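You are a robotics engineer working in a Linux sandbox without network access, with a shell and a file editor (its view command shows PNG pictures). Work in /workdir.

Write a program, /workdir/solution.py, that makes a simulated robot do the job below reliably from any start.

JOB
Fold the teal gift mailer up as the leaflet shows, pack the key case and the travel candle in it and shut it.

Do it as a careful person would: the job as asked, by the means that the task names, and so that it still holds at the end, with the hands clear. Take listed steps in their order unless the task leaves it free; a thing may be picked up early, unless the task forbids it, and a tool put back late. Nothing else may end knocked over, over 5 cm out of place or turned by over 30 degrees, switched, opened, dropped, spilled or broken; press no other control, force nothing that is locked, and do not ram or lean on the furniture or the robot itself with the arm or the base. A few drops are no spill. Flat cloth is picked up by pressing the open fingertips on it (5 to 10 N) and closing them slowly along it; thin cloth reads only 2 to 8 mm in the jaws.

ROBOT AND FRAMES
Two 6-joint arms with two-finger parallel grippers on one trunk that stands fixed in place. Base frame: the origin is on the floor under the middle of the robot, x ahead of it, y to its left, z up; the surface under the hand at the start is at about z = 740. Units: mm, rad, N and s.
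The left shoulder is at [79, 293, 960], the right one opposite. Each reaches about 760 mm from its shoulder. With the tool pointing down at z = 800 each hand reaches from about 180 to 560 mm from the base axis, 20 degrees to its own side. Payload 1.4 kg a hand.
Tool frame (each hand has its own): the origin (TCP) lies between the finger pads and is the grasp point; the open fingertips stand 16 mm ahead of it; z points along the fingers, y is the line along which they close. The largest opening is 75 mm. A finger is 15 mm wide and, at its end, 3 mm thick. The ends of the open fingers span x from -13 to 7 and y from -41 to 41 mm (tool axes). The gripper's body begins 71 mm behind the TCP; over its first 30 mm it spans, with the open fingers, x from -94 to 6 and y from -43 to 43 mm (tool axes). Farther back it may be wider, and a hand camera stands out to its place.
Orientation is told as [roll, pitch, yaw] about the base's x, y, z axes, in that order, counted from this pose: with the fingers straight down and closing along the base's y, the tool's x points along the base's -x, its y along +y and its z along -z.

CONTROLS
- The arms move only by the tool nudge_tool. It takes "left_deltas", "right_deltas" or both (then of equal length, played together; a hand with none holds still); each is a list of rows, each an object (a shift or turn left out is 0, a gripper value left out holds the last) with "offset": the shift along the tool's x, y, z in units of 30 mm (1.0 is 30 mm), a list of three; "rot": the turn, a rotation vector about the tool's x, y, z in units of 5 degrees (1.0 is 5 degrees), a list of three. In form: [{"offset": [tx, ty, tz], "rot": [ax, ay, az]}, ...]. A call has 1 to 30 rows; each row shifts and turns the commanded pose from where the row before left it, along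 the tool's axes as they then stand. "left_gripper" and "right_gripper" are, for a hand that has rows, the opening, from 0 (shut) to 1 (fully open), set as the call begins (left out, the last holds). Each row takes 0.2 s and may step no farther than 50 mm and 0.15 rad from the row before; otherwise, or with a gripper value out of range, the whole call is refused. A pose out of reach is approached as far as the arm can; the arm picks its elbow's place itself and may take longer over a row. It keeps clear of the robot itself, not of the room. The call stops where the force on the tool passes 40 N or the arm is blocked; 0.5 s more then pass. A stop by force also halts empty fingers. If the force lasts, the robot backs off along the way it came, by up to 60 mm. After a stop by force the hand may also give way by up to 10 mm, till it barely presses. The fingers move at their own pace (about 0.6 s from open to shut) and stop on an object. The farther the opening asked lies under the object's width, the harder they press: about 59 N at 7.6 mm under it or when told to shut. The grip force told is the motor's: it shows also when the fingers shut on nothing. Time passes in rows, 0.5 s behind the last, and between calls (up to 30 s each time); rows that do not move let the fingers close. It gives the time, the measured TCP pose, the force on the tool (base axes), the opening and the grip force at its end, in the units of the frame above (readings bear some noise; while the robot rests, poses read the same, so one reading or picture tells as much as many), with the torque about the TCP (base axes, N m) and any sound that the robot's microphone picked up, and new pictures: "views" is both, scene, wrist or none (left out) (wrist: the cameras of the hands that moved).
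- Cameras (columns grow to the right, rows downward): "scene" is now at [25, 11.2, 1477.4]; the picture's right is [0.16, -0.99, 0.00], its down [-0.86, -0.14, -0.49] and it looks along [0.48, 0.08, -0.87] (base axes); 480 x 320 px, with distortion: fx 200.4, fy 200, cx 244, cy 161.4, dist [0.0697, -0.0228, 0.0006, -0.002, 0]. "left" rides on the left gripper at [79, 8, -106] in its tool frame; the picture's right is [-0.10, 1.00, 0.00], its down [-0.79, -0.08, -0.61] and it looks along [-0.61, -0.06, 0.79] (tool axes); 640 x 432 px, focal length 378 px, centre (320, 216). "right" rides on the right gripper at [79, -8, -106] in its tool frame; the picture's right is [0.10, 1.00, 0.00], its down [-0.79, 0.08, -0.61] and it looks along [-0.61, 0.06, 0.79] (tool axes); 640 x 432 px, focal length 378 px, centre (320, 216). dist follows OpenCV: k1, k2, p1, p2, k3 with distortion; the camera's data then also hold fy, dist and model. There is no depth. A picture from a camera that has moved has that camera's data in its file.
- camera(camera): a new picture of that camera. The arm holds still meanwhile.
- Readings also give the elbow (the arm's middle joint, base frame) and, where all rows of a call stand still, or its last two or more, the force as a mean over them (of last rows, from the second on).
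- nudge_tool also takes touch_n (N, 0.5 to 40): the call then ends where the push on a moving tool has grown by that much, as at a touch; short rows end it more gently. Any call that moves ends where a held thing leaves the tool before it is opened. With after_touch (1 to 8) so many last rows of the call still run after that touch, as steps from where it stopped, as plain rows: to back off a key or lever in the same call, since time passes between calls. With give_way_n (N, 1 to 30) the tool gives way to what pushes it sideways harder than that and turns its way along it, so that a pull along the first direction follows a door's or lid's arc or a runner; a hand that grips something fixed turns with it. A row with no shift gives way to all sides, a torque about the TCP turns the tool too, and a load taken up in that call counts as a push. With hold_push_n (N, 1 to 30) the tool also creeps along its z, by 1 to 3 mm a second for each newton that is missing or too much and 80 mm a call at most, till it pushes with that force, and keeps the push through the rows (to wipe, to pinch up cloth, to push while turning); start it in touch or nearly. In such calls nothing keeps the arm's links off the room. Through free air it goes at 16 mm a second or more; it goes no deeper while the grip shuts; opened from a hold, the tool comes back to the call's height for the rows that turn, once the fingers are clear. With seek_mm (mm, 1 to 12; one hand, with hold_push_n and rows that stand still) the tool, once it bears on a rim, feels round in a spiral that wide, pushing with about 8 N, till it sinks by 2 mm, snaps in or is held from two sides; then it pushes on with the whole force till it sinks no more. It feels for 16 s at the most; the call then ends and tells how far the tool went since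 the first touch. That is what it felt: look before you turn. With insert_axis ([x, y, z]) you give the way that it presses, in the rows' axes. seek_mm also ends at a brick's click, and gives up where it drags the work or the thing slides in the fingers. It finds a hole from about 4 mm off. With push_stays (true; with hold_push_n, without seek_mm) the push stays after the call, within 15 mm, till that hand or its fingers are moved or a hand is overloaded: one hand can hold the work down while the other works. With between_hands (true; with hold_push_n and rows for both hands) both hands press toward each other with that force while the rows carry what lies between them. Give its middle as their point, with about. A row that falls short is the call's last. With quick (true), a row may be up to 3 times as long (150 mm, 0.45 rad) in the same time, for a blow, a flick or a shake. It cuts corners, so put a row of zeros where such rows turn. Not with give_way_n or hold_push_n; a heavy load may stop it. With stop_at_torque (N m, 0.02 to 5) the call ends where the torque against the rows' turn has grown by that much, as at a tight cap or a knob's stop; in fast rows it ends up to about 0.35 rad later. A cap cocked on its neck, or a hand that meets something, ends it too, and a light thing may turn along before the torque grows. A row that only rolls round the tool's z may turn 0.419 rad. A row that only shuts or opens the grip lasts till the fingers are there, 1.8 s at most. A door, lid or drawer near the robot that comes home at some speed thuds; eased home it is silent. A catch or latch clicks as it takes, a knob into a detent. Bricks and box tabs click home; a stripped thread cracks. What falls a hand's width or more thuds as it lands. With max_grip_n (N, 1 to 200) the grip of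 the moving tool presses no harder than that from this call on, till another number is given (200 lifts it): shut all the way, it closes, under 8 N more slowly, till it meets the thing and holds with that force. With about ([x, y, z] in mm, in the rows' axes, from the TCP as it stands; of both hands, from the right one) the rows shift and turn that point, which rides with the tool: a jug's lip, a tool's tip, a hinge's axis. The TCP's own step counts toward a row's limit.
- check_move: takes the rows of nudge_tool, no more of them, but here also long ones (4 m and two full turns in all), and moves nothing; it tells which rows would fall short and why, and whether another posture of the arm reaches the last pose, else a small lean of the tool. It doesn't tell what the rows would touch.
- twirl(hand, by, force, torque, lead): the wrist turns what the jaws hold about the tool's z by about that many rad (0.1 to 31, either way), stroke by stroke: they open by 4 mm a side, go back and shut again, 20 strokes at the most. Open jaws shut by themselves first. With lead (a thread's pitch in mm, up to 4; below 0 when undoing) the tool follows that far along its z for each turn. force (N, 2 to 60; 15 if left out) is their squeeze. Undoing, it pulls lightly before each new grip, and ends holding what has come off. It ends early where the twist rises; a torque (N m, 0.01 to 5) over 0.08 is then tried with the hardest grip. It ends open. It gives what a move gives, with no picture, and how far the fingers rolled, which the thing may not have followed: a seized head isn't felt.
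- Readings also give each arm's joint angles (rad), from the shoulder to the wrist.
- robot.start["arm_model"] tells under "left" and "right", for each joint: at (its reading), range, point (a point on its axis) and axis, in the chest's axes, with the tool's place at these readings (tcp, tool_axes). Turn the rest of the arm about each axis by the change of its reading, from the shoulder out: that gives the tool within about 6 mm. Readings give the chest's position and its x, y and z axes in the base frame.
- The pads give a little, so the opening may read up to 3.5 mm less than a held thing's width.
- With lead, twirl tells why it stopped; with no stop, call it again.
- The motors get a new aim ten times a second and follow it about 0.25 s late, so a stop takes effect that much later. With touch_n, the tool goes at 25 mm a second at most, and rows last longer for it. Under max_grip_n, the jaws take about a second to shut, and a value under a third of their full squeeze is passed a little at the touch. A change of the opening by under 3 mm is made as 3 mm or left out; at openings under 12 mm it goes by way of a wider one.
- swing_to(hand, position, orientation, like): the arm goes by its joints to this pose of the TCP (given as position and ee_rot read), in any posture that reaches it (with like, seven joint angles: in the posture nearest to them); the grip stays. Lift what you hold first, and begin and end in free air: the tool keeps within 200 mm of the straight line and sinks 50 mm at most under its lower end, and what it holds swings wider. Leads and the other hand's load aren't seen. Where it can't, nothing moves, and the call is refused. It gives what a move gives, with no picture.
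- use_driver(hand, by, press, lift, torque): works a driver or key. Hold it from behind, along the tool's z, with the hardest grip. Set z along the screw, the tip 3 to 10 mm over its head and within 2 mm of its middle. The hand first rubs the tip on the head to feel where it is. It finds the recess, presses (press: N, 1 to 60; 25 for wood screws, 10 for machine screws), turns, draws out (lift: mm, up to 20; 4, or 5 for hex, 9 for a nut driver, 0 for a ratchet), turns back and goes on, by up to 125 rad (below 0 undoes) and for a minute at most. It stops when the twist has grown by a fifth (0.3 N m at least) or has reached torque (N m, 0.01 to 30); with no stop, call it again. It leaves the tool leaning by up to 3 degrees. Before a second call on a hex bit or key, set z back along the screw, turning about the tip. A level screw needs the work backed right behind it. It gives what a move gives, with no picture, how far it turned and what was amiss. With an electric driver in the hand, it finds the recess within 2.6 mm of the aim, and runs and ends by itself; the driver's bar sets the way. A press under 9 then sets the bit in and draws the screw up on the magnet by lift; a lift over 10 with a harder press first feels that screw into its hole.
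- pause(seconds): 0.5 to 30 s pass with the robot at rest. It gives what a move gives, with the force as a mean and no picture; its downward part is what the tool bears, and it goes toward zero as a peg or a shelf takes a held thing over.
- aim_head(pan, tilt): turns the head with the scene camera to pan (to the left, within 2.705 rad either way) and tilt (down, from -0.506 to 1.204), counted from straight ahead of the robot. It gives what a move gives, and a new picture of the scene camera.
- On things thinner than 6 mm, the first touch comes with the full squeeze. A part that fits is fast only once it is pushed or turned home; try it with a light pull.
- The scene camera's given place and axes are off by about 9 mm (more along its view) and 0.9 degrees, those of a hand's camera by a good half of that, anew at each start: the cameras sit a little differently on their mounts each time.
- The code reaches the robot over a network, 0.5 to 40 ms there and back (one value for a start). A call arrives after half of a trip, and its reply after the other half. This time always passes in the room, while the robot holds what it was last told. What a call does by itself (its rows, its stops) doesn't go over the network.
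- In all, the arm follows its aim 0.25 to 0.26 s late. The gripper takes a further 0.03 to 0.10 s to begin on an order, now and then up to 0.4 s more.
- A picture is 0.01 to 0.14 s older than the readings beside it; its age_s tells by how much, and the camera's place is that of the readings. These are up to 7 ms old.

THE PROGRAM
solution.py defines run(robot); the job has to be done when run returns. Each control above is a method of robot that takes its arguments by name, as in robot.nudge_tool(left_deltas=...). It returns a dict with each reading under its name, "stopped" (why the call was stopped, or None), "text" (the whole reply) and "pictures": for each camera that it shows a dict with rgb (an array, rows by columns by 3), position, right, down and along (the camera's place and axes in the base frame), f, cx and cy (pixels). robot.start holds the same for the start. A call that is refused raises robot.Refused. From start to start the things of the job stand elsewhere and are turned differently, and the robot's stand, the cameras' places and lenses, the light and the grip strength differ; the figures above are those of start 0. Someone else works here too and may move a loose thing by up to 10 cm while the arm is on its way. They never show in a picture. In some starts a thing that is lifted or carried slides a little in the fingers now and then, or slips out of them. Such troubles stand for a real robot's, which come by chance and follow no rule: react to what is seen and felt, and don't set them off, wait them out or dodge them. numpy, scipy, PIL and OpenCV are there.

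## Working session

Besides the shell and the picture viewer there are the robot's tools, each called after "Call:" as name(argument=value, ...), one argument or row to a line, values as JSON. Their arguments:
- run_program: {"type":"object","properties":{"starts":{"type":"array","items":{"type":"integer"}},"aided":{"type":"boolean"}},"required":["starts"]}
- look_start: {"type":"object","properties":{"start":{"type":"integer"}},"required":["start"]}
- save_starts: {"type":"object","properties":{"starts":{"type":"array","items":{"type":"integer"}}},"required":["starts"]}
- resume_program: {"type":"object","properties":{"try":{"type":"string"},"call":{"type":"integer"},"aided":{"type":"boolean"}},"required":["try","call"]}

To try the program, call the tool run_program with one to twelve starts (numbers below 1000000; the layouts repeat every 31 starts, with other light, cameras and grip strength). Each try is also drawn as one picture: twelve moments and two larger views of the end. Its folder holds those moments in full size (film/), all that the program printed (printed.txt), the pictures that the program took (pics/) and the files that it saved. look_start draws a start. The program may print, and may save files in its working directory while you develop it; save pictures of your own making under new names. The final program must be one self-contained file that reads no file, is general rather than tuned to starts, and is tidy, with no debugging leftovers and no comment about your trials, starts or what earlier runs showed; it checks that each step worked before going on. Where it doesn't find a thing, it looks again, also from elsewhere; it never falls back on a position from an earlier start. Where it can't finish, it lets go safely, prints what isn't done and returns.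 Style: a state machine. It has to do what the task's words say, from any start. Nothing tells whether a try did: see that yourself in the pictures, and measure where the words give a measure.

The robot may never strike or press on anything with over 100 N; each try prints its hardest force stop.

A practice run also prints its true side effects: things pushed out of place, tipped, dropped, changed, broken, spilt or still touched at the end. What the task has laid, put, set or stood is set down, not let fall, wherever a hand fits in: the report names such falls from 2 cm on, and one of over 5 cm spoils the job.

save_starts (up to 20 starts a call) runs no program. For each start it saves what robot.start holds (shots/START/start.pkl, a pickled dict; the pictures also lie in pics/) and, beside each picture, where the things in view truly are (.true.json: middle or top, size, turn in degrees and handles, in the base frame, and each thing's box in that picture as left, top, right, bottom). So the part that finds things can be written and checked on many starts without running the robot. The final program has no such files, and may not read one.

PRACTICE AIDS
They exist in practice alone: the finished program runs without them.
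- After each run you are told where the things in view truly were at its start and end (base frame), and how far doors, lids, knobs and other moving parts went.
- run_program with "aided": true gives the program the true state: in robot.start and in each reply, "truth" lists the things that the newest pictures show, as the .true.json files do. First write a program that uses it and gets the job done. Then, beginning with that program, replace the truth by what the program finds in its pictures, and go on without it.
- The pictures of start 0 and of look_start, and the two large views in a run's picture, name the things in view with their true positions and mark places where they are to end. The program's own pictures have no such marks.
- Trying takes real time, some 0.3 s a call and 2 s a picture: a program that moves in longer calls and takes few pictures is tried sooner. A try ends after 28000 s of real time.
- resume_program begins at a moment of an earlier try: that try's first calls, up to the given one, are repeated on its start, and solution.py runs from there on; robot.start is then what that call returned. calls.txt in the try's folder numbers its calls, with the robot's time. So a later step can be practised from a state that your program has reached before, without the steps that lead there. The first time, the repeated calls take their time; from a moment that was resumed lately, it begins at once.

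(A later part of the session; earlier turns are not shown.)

```bash
cd /workdir; md5sum solution.py solution_084.py; wc -l dev/lib_*.py solution.py
```

```text
68f45917a3309da475e3e140fb96cb7b  solution.py
68f45917a3309da475e3e140fb96cb7b  solution_084.py
   306 dev/lib_arm.py
   188 dev/lib_fit.py
   186 dev/lib_geom.py
   496 dev/lib_job.py
   310 dev/lib_open.py
   225 dev/lib_run.py
   169 dev/lib_see.py
  1823 solution.py
  3703 total
```

```bash
cd /workdir; cat dev/lib_run.py; cat dev/mk.sh; cat dev/x.py
```

```text
# ---------------------------------------------------------------- the state machine

State = namedtuple('State', 'work visits loose')
STATES = {      # what a state does, how often it may be entered, and which creases may have moved when it has failed
    'survey': State('finding the blank', 4, None),
    'clear_table': State('moving the items out of the way', 9, None),
    'line_up': State('laying the blank straight', 18, None),
    'calibrate': State('measuring the blank', 4, None),
    'front_wall': State('raising the front wall', 4, ['front']),
    'back_wall': State('raising the back wall', 4, ['back']),
    'turn_round': State('turning the mailer', 3, ['back']),
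    'left_ears': State('folding in the left ears', 3, ['back', ('back ear', -1), ('front ear', -1)]),
    'right_ears': State('folding in the right ears', 3, ['back', ('back ear', 1), ('front ear', 1)]),
    'right_wall': State('rolling in the right wall', 4, ['back', ('outer', 1), ('inner', 1)]),
    'left_wall': State('rolling in the left wall', 4, ['back', ('outer', -1), ('inner', -1)]),
    'pack': State('packing the candle and the key case', 12, []),
    'left_wing': State("folding the lid's left wing", 3, [('wing', -1)]),
    'right_wing': State("folding the lid's right wing", 3, [('wing', 1)]),
    'tuck_flap': State('folding the tuck flap', 3, ['lid', 'tuck']),
    'shut': State('shutting the lid', 4, ['lid', 'tuck'])}


class Machine(Job):
    """Each state does its part, checks it and names the state that follows."""

    def __init__(self, robot):
        super().__init__(robot)
        self.clicks_before, self.packed, self.filled = 0, 0, 0.0

    def run(self, state='survey'):
        visits, failed = Counter(), False
        while state != 'done':
            visits[state] += 1
            if visits[state] > STATES[state].visits:
                print('Not done:', '; '.join(STATES[name].work for name in list(STATES)[list(STATES).index(state):]))
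                return
            try:
                self.trace('==', state)
                if failed and STATES[state].loose is not None:
                    self.look_over(*STATES[state].loose)
                state, failed = getattr(self, state)(), False
            except self.mishaps as trouble:
                print('%s: %s' % (STATES[state].work, trouble))
                self.trace('FAIL', trouble)
                failed = True
                self.let_all_go()
        print('The mailer is folded, packed and shut.')

    def let_all_go(self):
        """After a mishap: sets down what is carried and takes the hands away, the one that holds the mailer last."""
        for arm in sorted(self.arms, key=lambda arm: arm not in self.body.moved_last):
            if arm.load:
                self.attempt(self.put_back, arm)
            if arm.tip()[2] < TABLE + 225:
                self.attempt(self.let_go, arm, arm.width + 16 * (arm.width > 1))
                if not self.attempt(self.play, arm.path().shift(vec(0, 0, 15) - 60 * arm.goal[1][:, 2], step=12)):
                    self.attempt(self.play, arm.path().shift((0, 0, 60), step=12))
        for arm in self.arms:
            for at in ((280, 490), (360, 420)):
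                if self.attempt(self.play, self.aside(arm, *at)) and self.attempt(self.body.renew_aim, arm):
                    break

    def survey(self):
        self.hands_aside()
        self.body.aim_head(*HEAD)
        self.fit_mounts()
        self.hands_aside()
        self.work_place = vec(max(478, near_edge(self.find_blank()) + 168), -30, 180)
        self.calibrate_on_blank(LOOKS[:3])
        return 'clear_table'

    def clear_table(self):
        views = [self.find(item) for item in self.items]
        for item, view in zip(self.items, views):
            if self.in_the_way(item, view):
                self.set_aside(item, view)
                return 'clear_table'
        return 'line_up'

    def line_up(self):
        self.find_blank()
        if apart(self.place, self.work_place) < 20:
            return 'calibrate'
        self.slide_blank()
        return 'line_up'

    def calibrate(self):
        self.calibrate_on_blank(LOOKS)
        return 'front_wall'

    def front_wall(self):
        self.raise_front()
        self.hands_off()
        self.look_over('front')
        expect(self.angles['front'] > 76, 'the front wall does not stand')
        return 'back_wall'

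    def back_wall(self):
        self.raise_back()
        self.hands_off()
        self.look_over('back')
        expect(self.angles['back'] > 72, 'the back wall does not stand')
        return 'turn_round'

    def turn_round(self):
        self.face_front()
        self.hands_off()
        self.look_over('back')
        expect(apart(self.place, vec(*FRONT_ON, -90)) < 35, 'the mailer does not face the robot')
        return 'left_ears'

    def ears(self, arm):
        names = [(wall + ' ear', -arm.side) for wall in ('back', 'front')]
        self.hold_floor(self.other(arm))
        for wall, name in zip(('back', 'front'), names):
            if self.angles[name] < 55:
                self.fold_ear(arm, wall)
        self.hands_off()
        self.look_over('back', *names)
        expect(all(self.angles[name] > 55 for name in names), 'an ear is not folded in')
        self.angles.update(dict.fromkeys(names, 86.0))

    def left_ears(self):
        self.ears(self.left)
        return 'right_ears'

    def right_ears(self):
        self.ears(self.right)
        return 'right_wall'

    def side_wall(self, arm):
        holder, outer = self.other(arm), ('outer', -arm.side)
        if self.angles[outer] < 20:
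            self.hold_floor(holder)
            self.raise_side(arm)
            self.hands_off()
            self.look_over('back', outer)
            expect(self.angles[outer] > 20, 'the side wall has not come up')
        self.hold_lid(holder)
        self.fit_box(self.body.look(), ())
        if arm is self.right:
            self.nudge_front(arm)
        if self.angles[outer] < 80:
            self.clicks_before = self.body.clicks
        (self.roll_side_again if self.angles['top', -arm.side] > 25 else self.roll_side)(arm)
        smooth = self.seat_tab(arm)
        self.release_lid(holder)
        self.hands_off()
        self.look_over('back', outer)
        expect(smooth and self.angles[outer] > 80, "the side wall's tab is not in its slot")
        self.press_side(arm)
        self.hands_off()
        self.look_over('back', outer)
        expect(self.angles[outer] > 80 and self.body.clicks > self.clicks_before, 'the side wall is not locked')
        self.angles.update({outer: 90, ('top', -arm.side): 84, ('inner', -arm.side): 95, 'front': 89, 'back': 89})

    def right_wall(self):
        self.side_wall(self.right)
        return 'left_wall'

    def left_wall(self):
        self.side_wall(self.left)
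        self.hands_aside()
        self.look_over(('outer', 1))
        return 'pack' if self.angles['outer', 1] > 80 else 'right_wall'

    def pack(self):
        area = self.filled_area()
        self.trace('filled', area)
        if area > self.filled + 700:
            self.filled, self.packed = area, self.packed + 1
        if self.packed == len(self.items):
            return 'left_wing'
        item = self.items[self.packed]
        view = self.find(item)
        grasp = self.grasp_for(item, True)
        if grasp:
            self.pick(item, grasp)
            self.put_in(grasp.arm, item, (-1, 1)[self.packed])
        else:
            self.set_aside(item, view)
        self.hands_aside()
        self.look_over()
        return 'pack'

    def wing(self, arm):
        holder, name = self.other(arm), ('wing', -arm.side)
        self.hold_wall(holder, FRONT_ON)
        self.fold_wing(arm)
        self.release_wall(holder)
        self.hands_off()
        self.look_over(name)
        expect(self.angles[name] > 72, 'a wing of the lid is not folded')

    def left_wing(self):
        self.wing(self.left)
        return 'right_wing'

    def right_wing(self):
        self.wing(self.right)
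        return 'tuck_flap'

    def tuck_flap(self):
        self.hold_wall(self.left, (475, 90))
        self.fold_tuck(self.right)
        self.play(self.stand_by(self.right))
        self.slide_box(self.left, (402, -20))
        self.release_wall(self.left)
        self.hands_off()
        self.look_over('lid', 'tuck')
        expect(self.angles['tuck'] > 35, 'the tuck flap is not folded')
        return 'shut'

    def shut(self):
        if self.angles['lid'] < 64:
            self.tuck_in(self.right)
        if self.angles['lid'] < 86:
            self.press_lid(self.right)
        self.hands_aside()
        self.look_over('lid')
        self.play(self.aside(self.right))
        expect(self.angles['lid'] > 85, 'the lid is not shut')
        return 'done'
#!/bin/bash
# mk.sh exp.py : library + debug + experiment -> solution.py
cd /workdir; cat dev/lib_geom.py dev/lib_see.py dev/lib_fit.py dev/lib_arm.py dev/lib_open.py dev/lib_job.py $(ls dev/lib_run.py 2>/dev/null) dev/dbg.py $1 > solution.py; python3 -m py_compile solution.py
def experiment(j):
    j.run()
```

```bash
cd /workdir; cat dev/lib_geom.py dev/lib_see.py
```

```text
"""Folds the gift mailer as its leaflet shows, packs the travel candle and the key case in it and shuts it.

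The flat blank is found with the scene camera and serves as a target for calibrating both arms and all cameras.
From then on a model of the mailer's panels is fitted to a picture after each fold, which checks that fold and
tells the hands where the next one is. The order of the work is the state machine at the end of this file.
"""
import re
from collections import Counter, namedtuple

import numpy as np
import cv2
from scipy.ndimage import map_coordinates
from scipy.optimize import least_squares
from scipy.spatial.transform import Rotation

# ---------------------------------------------------------------- geometry
# Lengths are in mm and angles in degrees, joint angles of the arms in rad.

TABLE = 740.0
SIDE = {'left': 1, 'right': -1}
DOWN = np.diag([-1.0, 1.0, -1.0])


def vec(*a):
    return np.array(a, float)


def unit(v):
    return v / (np.linalg.norm(v, axis=-1, keepdims=True) + 1e-12)


def turn(v):
    """Rotation matrix of a rotation vector in degrees."""
    return cv2.Rodrigues(np.radians(np.asarray(v, float)))[0]


def turn_of(R):
    """Rotation vector in degrees of a rotation matrix."""
    return np.degrees(Rotation.from_matrix(R).as_rotvec())


def rot_x(a):
    return turn((a, 0, 0))


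def rot_y(a):
    return turn((0, a, 0))


def rot_z(a):
    return turn((0, 0, a))


def wrap(a, period=360.0):
    return (a + period / 2) % period - period / 2


def blend(a, b, t):
    """The pose (and push, if any) that lies the share t of the way from a to b."""
    return (a[0] + (b[0] - a[0]) * t, a[1] @ turn(turn_of(a[1].T @ b[1]) * t),
            *(x + (y - x) * t for x, y in zip(a[2:], b[2:])))


def polar(r, a):
    return vec(r * np.cos(np.radians(a)), r * np.sin(np.radians(a)))


# ---------------------------------------------------------------- arm kinematics

JOINT_LOW = vec(-2.583, -1.535, 0.45, -1.535, 0.035, -2.059)
JOINT_HIGH = vec(3.019, 2.059, 3.054, 1.535, 3.106, 2.059)


def arm_ik(hand, p, R):
    """The joint angles at which the tool reads this pose."""
    s = SIDE[hand]
    wrist = p - 44 * R[:, 0] - 166.3 * R[:, 2] - vec(60, 300 * s, 960)
    swing = np.arctan2(wrist[1], wrist[0])
    out = vec(np.cos(swing), np.sin(swing), 0)
    z = R[:, 2]
    lean = np.arcsin(np.clip(z[1] * out[0] - z[0] * out[1], -1, 1))
    pitch = np.arctan2(-z[2], z @ out)
    r, e = wrist @ out - 20 - 74 * np.cos(pitch), wrist[2] + 74 * np.sin(pitch)
    upper, fore, d = 264.0, np.hypot(245, 60), np.hypot(r, e)
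    d = min(d, upper + fore - 0.01)
    q2 = np.pi / 2 - np.arctan2(e, r) - np.arccos((upper ** 2 + d ** 2 - fore ** 2) / (2 * upper * d))
    q3 = np.pi - np.arccos((upper ** 2 + fore ** 2 - d ** 2) / (2 * upper * fore)) + np.arctan2(60, 245)
    x0 = -np.sin(pitch) * out - vec(0, 0, np.cos(pitch))
    roll = np.arctan2(np.cross(x0, R[:, 0]) @ z, x0 @ R[:, 0])
    return vec(-s * swing, q2, q3, pitch - q2 - q3 + np.pi / 2, np.pi / 2 + s * lean, -s * roll)


def arm_chain(hand, q, longer=(0, 0, 0)):
    """Shoulder, elbow, wrist, wrist centre and the tool pose at these joint angles."""
    s, a = SIDE[hand], np.degrees(q)
    R = rot_z(-s * a[0])
    shoulder = vec(60, 300 * s, 960) + 20 * R[:, 0]
    R = R @ rot_y(a[1])
    elbow = shoulder + (264 + longer[0]) * R[:, 2]
    R = R @ rot_y(a[2] - 90)
    wrist = elbow + R @ vec(245 + longer[1], 0, 60)
    R = R @ rot_y(a[3] - 90)
    centre = wrist - (74 + longer[2]) * R[:, 2]
    R = R @ rot_x(s * (a[4] - 90)) @ rot_z(s * a[5]) @ DOWN
    return shoulder, elbow, wrist, centre, (centre + R @ vec(44, 0, 166.3), R)


# What separates the read pose from the true one: joint offsets, flex under gravity, link lengths,
# shift and tilt of the arm's foot, shift and turn of the hand. Usual values and their spread:
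ERROR_MEAN = np.r_[np.zeros(6), 0.4, -0.5, 1.1, np.zeros(14)]
ERROR_SPREAD = np.r_[0.7, 0.8, 1.0, 2.0, 1.5, 4.0, 0.4, 0.8, 0.4, 1, 1, 0.5, 5, 4, 3, 0.4, 0.4, 0.8, 0.8, 1.2, 0.5, 0.5, 0.3]
BACKLASH = np.radians([0.13, 0.04, 0.03, 0.07, 0.08, 0.05])


def true_pose(hand, q, way, err):
    """The tool's true pose at the read joint angles q, which were reached going this way."""
    q = q + np.radians(err[:6]) - BACKLASH * way
    fore = q[1] + q[2] - np.pi / 2
    load = np.cumsum([0.25 * np.cos(fore + q[3]), 0.6 * np.cos(fore), 0.9 * np.sin(q[1])])
    q[1:4] += np.radians(err[6:9] * vec(load[2], load[1], 4 * load[0]))
    p, R = arm_chain(hand, q, err[9:12])[-1]
    foot, tilt = vec(60, 300 * SIDE[hand], 960), turn((err[15], err[16], 0))
    return foot + tilt @ (p + R @ err[17:20] - foot) + err[12:15], tilt @ R @ turn(err[20:23])


# ---------------------------------------------------------------- the hand

TIP = 14.6      # how far the fingertips stand ahead of the TCP
FINGER_EDGE = np.array([(8.7, 20.2, -48.8), (8.6, 19.1, -46), (8.7, 6.1, -14.9), (6.5, 2.5, TIP),
                        (6.5, 0, TIP), (-6.7, 0, TIP), (-34, 0, -25)])
MOUNT_AXES = {'left': np.array([[-0.0973, -0.7871, -0.6091], [0.9953, -0.0769, -0.0597], [0, -0.612, 0.7909]]),
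              'right': np.array([[0.0973, -0.7871, -0.6091], [0.9953, 0.0769, 0.0597], [0, -0.612, 0.7909]])}


# ---------------------------------------------------------------- the mailer
# Its frame: origin on the table under the middle of the floor, x to its right wall, y to its lid.

CARD = 2.6


def mirrored(half):
    return half + [(-x, y) for x, y in half[::-1] if x]


def make_panels():
    """name: (parent, a point of the crease, its axis, outline). The outlines lie in the flat blank."""
    notch = [(10.5 * np.sin(a), -110 + 10.5 * np.cos(a)) for a in np.radians([0, 30, 60, 90])]
    corner = [(49.9 + 22 * np.cos(a), 240.4 + 22 * np.sin(a)) for a in np.radians([0, 22, 45, 68, 90])]
    panels = {
        'floor': (None, (0, 0), (1, 0), mirrored([(88.2, -51.5), (88.2, 51.5)])),
        'front': ('floor', (0, -51.5), (-1, 0), mirrored(notch + [(85, -110), (85, -51.5)])),
        'back': ('floor', (0, 51.5), (1, 0), mirrored([(85, 51.5), (85, 110.4)])),
        'lid': ('back', (0, 110.4), (1, 0), mirrored([(76.9, 110.4), (76.9, 210.3)])),
        'tuck': ('lid', (0, 210.3), (1, 0), mirrored([(71.9, 210.3)] + corner))}
    ear = [(85, 54.8), (128.5, 54.8), (131.8, 58), (131.8, 92.3), (107, 106.6), (85, 108.1)]
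    wing = [(76.9, 113), (84, 113.8), (92, 117.2), (104, 126), (114, 137), (126.3, 155), (126.3, 185.7), (76.9, 203.3)]
    for s in (1, -1):
        for name, parent, x, outline in (
                ('outer', 'floor', 88.2, [(88.2, -52.6), (147.4, -52.6), (147.4, 52.6), (88.2, 52.6)]),
                ('top', ('outer', s), 147.4, [(147.4, -48.6), (154.1, -48.3), (154.1, 48.3), (147.4, 48.6)]),
                ('inner', ('top', s), 154.1, [(154.1, -48.3), (210.4, -45.5), (210.4, 45.5), (154.1, 48.3)]),
                ('front ear', 'front', 85, [(x, -y) for x, y in ear[::-1]]),
                ('back ear', 'back', 85, ear),
                ('wing', 'lid', 76.9, wing)):
            panels[name, s] = (parent, (s * x, 0), (0, -s), [(s * a, b) for a, b in outline[::s]])
    return {n: (parent, vec(*at, CARD / 2), vec(*axis, 0), np.array(outline, float))
            for n, (parent, at, axis, outline) in panels.items()}


PANELS = make_panels()
CREASES = list(PANELS)[1:]


def panel_frames(angles):
    """For each panel the turn and shift that take it from the flat blank to its folded place."""
    frames = {'floor': (np.eye(3), np.zeros(3))}
    for name in CREASES:
        parent, at, axis, _ = PANELS[name]
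        (R, t), fold = frames[parent], turn(axis * angles[name])
        frames[name] = R @ fold, t + R @ (at - fold @ at)
    return frames


def box_frame(place):
    """Origin and axes of the mailer at the place (x, y, yaw)."""
    return vec(place[0], place[1], TABLE), rot_z(place[2])


# ---------------------------------------------------------------- pictures

class View:
    """A picture with its camera. Hand cameras are placed by the arm's calibration."""

    def __init__(self, picture, arm=None):
        self.rgb = picture['rgb']
        self.f = vec(picture['f'], picture.get('fy', picture['f']))
        self.centre = vec(picture['cx'], picture['cy'])
        self.dist = np.array(picture.get('dist', np.zeros(5)), float)
        self.arm = arm
        self.pos = np.array(picture['position'], float)
        self.axes = np.stack([picture['right'], picture['down'], picture['along']], 1)
        if arm:
            self.q, self.way, self.width = arm.q.copy(), arm.way.copy(), arm.width
            self.pos, self.axes = arm.camera_pose(self.q, self.way)
        image = self.rgb.astype(np.float32)
        bright = image.reshape(-1, 3)[::7]
        bright = bright[bright[:, 0] >= np.percentile(bright[:, 0], 93)].mean(0)
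        self.image = image / bright
        self.grey = self.image.mean(-1)
        self.red = self.image[..., 0]
        self.hue = (self.image[..., 1:].mean(-1) - self.red) / (self.grey + 0.03)

    def project(self, points, pos=None, axes=None):
        local = (points - (self.pos if pos is None else pos)) @ (self.axes if axes is None else axes)
        uv = local[..., :2] / np.maximum(local[..., 2:], 5.0)
        if self.dist.any():
            r2 = np.minimum((uv ** 2).sum(-1, keepdims=True), 3.5)
            uv = uv * (1 + r2 * (self.dist[0] + r2 * self.dist[1]))
        return uv * self.f + self.centre

    def sample(self, layer, uv):
        return map_coordinates(layer, [uv[..., 1], uv[..., 0]], order=1, cval=np.nan)

    def top_view(self, layer, grid):
        """The layer as it lies on a grid of points in the room; NaN outside the picture."""
        uv = self.project(grid).astype(np.float32)
        return cv2.remap(layer, uv[..., 0], uv[..., 1], cv2.INTER_LINEAR, borderValue=(np.nan,) * 3)


def plane_grid(centre, half, step, z):
    line = np.arange(-half, half + 0.1, step)
    x, y = np.meshgrid(centre[0] + line, centre[1] + line)
    return np.stack([x, y, np.full_like(x, z)], -1)


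def image_normals(view, points, tangents, pos, axes):
    """Where these points of an edge lie in the picture, and the edge's normals there."""
    uv = view.project(points, pos, axes)
    t = unit(view.project(points + 0.1 * tangents, pos, axes) - uv)
    return uv, np.c_[-t[:, 1], t[:, 0]]


def find_steps(view, layer, uv, normals, radius):
    """Along each normal: where the layer rises most, and by how much."""
    s = np.arange(-radius - 2, radius + 2.1, 0.5)
    values = view.sample(layer, uv[:, None] + normals[:, None] * s[:, None])
    rise = np.nan_to_num(values[:, 4:] - values[:, :-4])
    k = rise.argmax(1)
    inside = (k > 0) & (k < rise.shape[1] - 1)
    k, i = np.clip(k, 1, rise.shape[1] - 2), np.arange(len(k))
    a, b, c = rise[i, k - 1], rise[i, k], rise[i, k + 1]
    offset = s[k + 2] + 0.25 * np.clip((c - a) / (2 * b - a - c + 1e-9), -1, 1)
    return uv + normals * offset[:, None], b * inside


def robust_step(residual, size, scale, spread, so_far):
    """One damped Gauss-Newton step; gives the step, the information matrix and the residuals."""
    r = residual(np.zeros(size))
    J = np.stack([(residual(0.01 * e) - r) / 0.01 for e in np.eye(size)], 1)
    step = np.zeros(size)
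    for _ in range(4):
        w = 1 / (scale ** 2 + (r + J @ step) ** 2)
        info = (J.T * w) @ J
        step = np.linalg.solve(info + np.diag(spread ** -2.0), -(J.T * w) @ r - so_far / spread ** 2)
    return step, info, r + J @ step


def fit_mount(hand, views):
    """Where the camera sits on the hand, from the fingers' outline. None if they don't show clearly."""
    nominal = vec(79.47, 7.72 * SIDE[hand], -105.76)
    x, spread = np.zeros(6), vec(4, 4, 4, 0.5, 0.5, 0.5)

    def mount(x):
        return nominal + x[:3], turn(x[3:]) @ MOUNT_AXES[hand]

    for radius in (45, 35, 25, 15, 8, 4, 3, 3):
        found = []
        for view in views:
            points, tangents = [], []
            for s in (1, -1):
                edge = (FINGER_EDGE + (0, view.width / 2, 0)) * (1, s, 1)
                for a, b, n in zip(edge[:-1], edge[1:], (0, 14, 10, 2, 6, 14)):
                    points += [a + (b - a) * (k + 1) / (n + 1) for k in range(n)]
                    tangents += [s * unit(b - a)] * n
            points = np.array(points)
            uv, normals = image_normals(view, points, np.array(tangents), *mount(x))
            at, rise = find_steps(view, view.image[..., 1], uv, normals, radius)
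            good = (rise > 0.1) & (view.sample(view.image[..., 1], at - 2 * normals) < 0.42)
            found.append((view, points[good], normals[good], at[good]))
        step, _, r = robust_step(lambda d: np.concatenate(
            [((v.project(p, *mount(x + d)) - at) * n).sum(1) for v, p, n, at in found]), 6, radius / 4, spread, x)
        x = x + step
    return mount(x) if (np.abs(r) < 1).sum() > 55 * len(views) else None


def blank_mask(step, half, yaw):
    mask = np.zeros((2 * half + 1,) * 2, np.uint8)
    for _, _, _, outline in PANELS.values():
        cv2.fillPoly(mask, [np.round((outline @ rot_z(yaw)[:2, :2].T / step + half) * 8).astype(np.int32)], 1, shift=3)
    return mask


def search_blank(view, centre, within, yaws, step=4.0):
    """The flat blank's (x, y, yaw) near centre that fits the picture best, and the share of it in view."""
    half = int(290 / step)
    grid = plane_grid(centre, half * step + step * np.ceil(within / step), step, TABLE + CARD)
    hue, grey = view.top_view(view.hue, grid), view.top_view(view.grey, grid)
    teal = hue > 0.4
    vote = teal.astype(np.float32) - ((hue < 0.2) & (grey > 0.55))
    best = None
    for yaw in yaws:
        mask = blank_mask(step, half, yaw)
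        rim = cv2.dilate(mask, np.ones((7, 7), np.uint8)) - mask
        _, score, _, (i, j) = cv2.minMaxLoc(cv2.matchTemplate(vote, mask.astype(np.float32) - rim, cv2.TM_CCORR))
        if best is None or score > best[0]:
            seen = (teal[j:j + len(mask), i:i + len(mask)] * mask).sum() / mask.sum()
            best = (score, vec(*grid[j + half, i + half, :2], yaw), seen)
    return best[1], best[2]


def blank_rim():
    """Points on the flat blank's rim that have open table beside them, with the rim's direction."""
    mask, points, tangents = blank_mask(0.5, 600, 0), [], []
    for _, _, _, outline in PANELS.values():
        for a, b in zip(outline, np.roll(outline, -1, 0)):
            length, t = np.linalg.norm(b - a), unit(b - a)
            for d in np.arange(1.5, length - 1.4, 2.5):
                beside = np.round((a + t * d + np.outer((1.5, 5), (t[1], -t[0]))) * 2 + 600).astype(int)
                if not mask[beside[:, 1], beside[:, 0]].any() and not (abs(a[0]) > 210 and abs(a[1] + t[1] * d) < 12):
                    points.append((*(a + t * d), CARD))
                    tangents.append((*t, 0))
    return np.array(points), np.array(tangents)


RIM = blank_rim()


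def camera_over_blank(view, place):
    """The camera's pose in the flat blank's frame and its information matrix, or None."""
    origin, axes = box_frame(place)
    pos, R = axes.T @ (view.pos - origin), axes.T @ view.axes
    x, spread = np.zeros(6), vec(25, 25, 15, 5, 5, 5) if view.arm else vec(25, 25, 12, 0.6, 0.6, 3)
    for radius in (24, 16, 10, 6, 4, 3, 3) if view.arm else (6, 4, 3, 2, 2):
        uv, normals = image_normals(view, *RIM, pos + x[:3], turn(x[3:]) @ R)
        at, rise = find_steps(view, view.red, uv, normals, radius)
        good = (rise > 0.15) & (view.sample(view.hue, at - min(radius, 3) * normals) > 0.35) \
            & (view.sample(view.grey, at + min(radius, 5) * normals) > 0.45)
        if good.sum() < 40:
            return None
        step, info, r = robust_step(lambda d: ((view.project(RIM[0][good], pos + (x + d)[:3], turn((x + d)[3:]) @ R)
                                                - at[good]) * normals[good]).sum(1), 6, radius / 4, spread, x)
        x = x + step
    if (np.abs(r) < 1).sum() < max(50, 0.7 * len(r)):
        return None
    return pos + x[:3], turn(x[3:]) @ R, info
```

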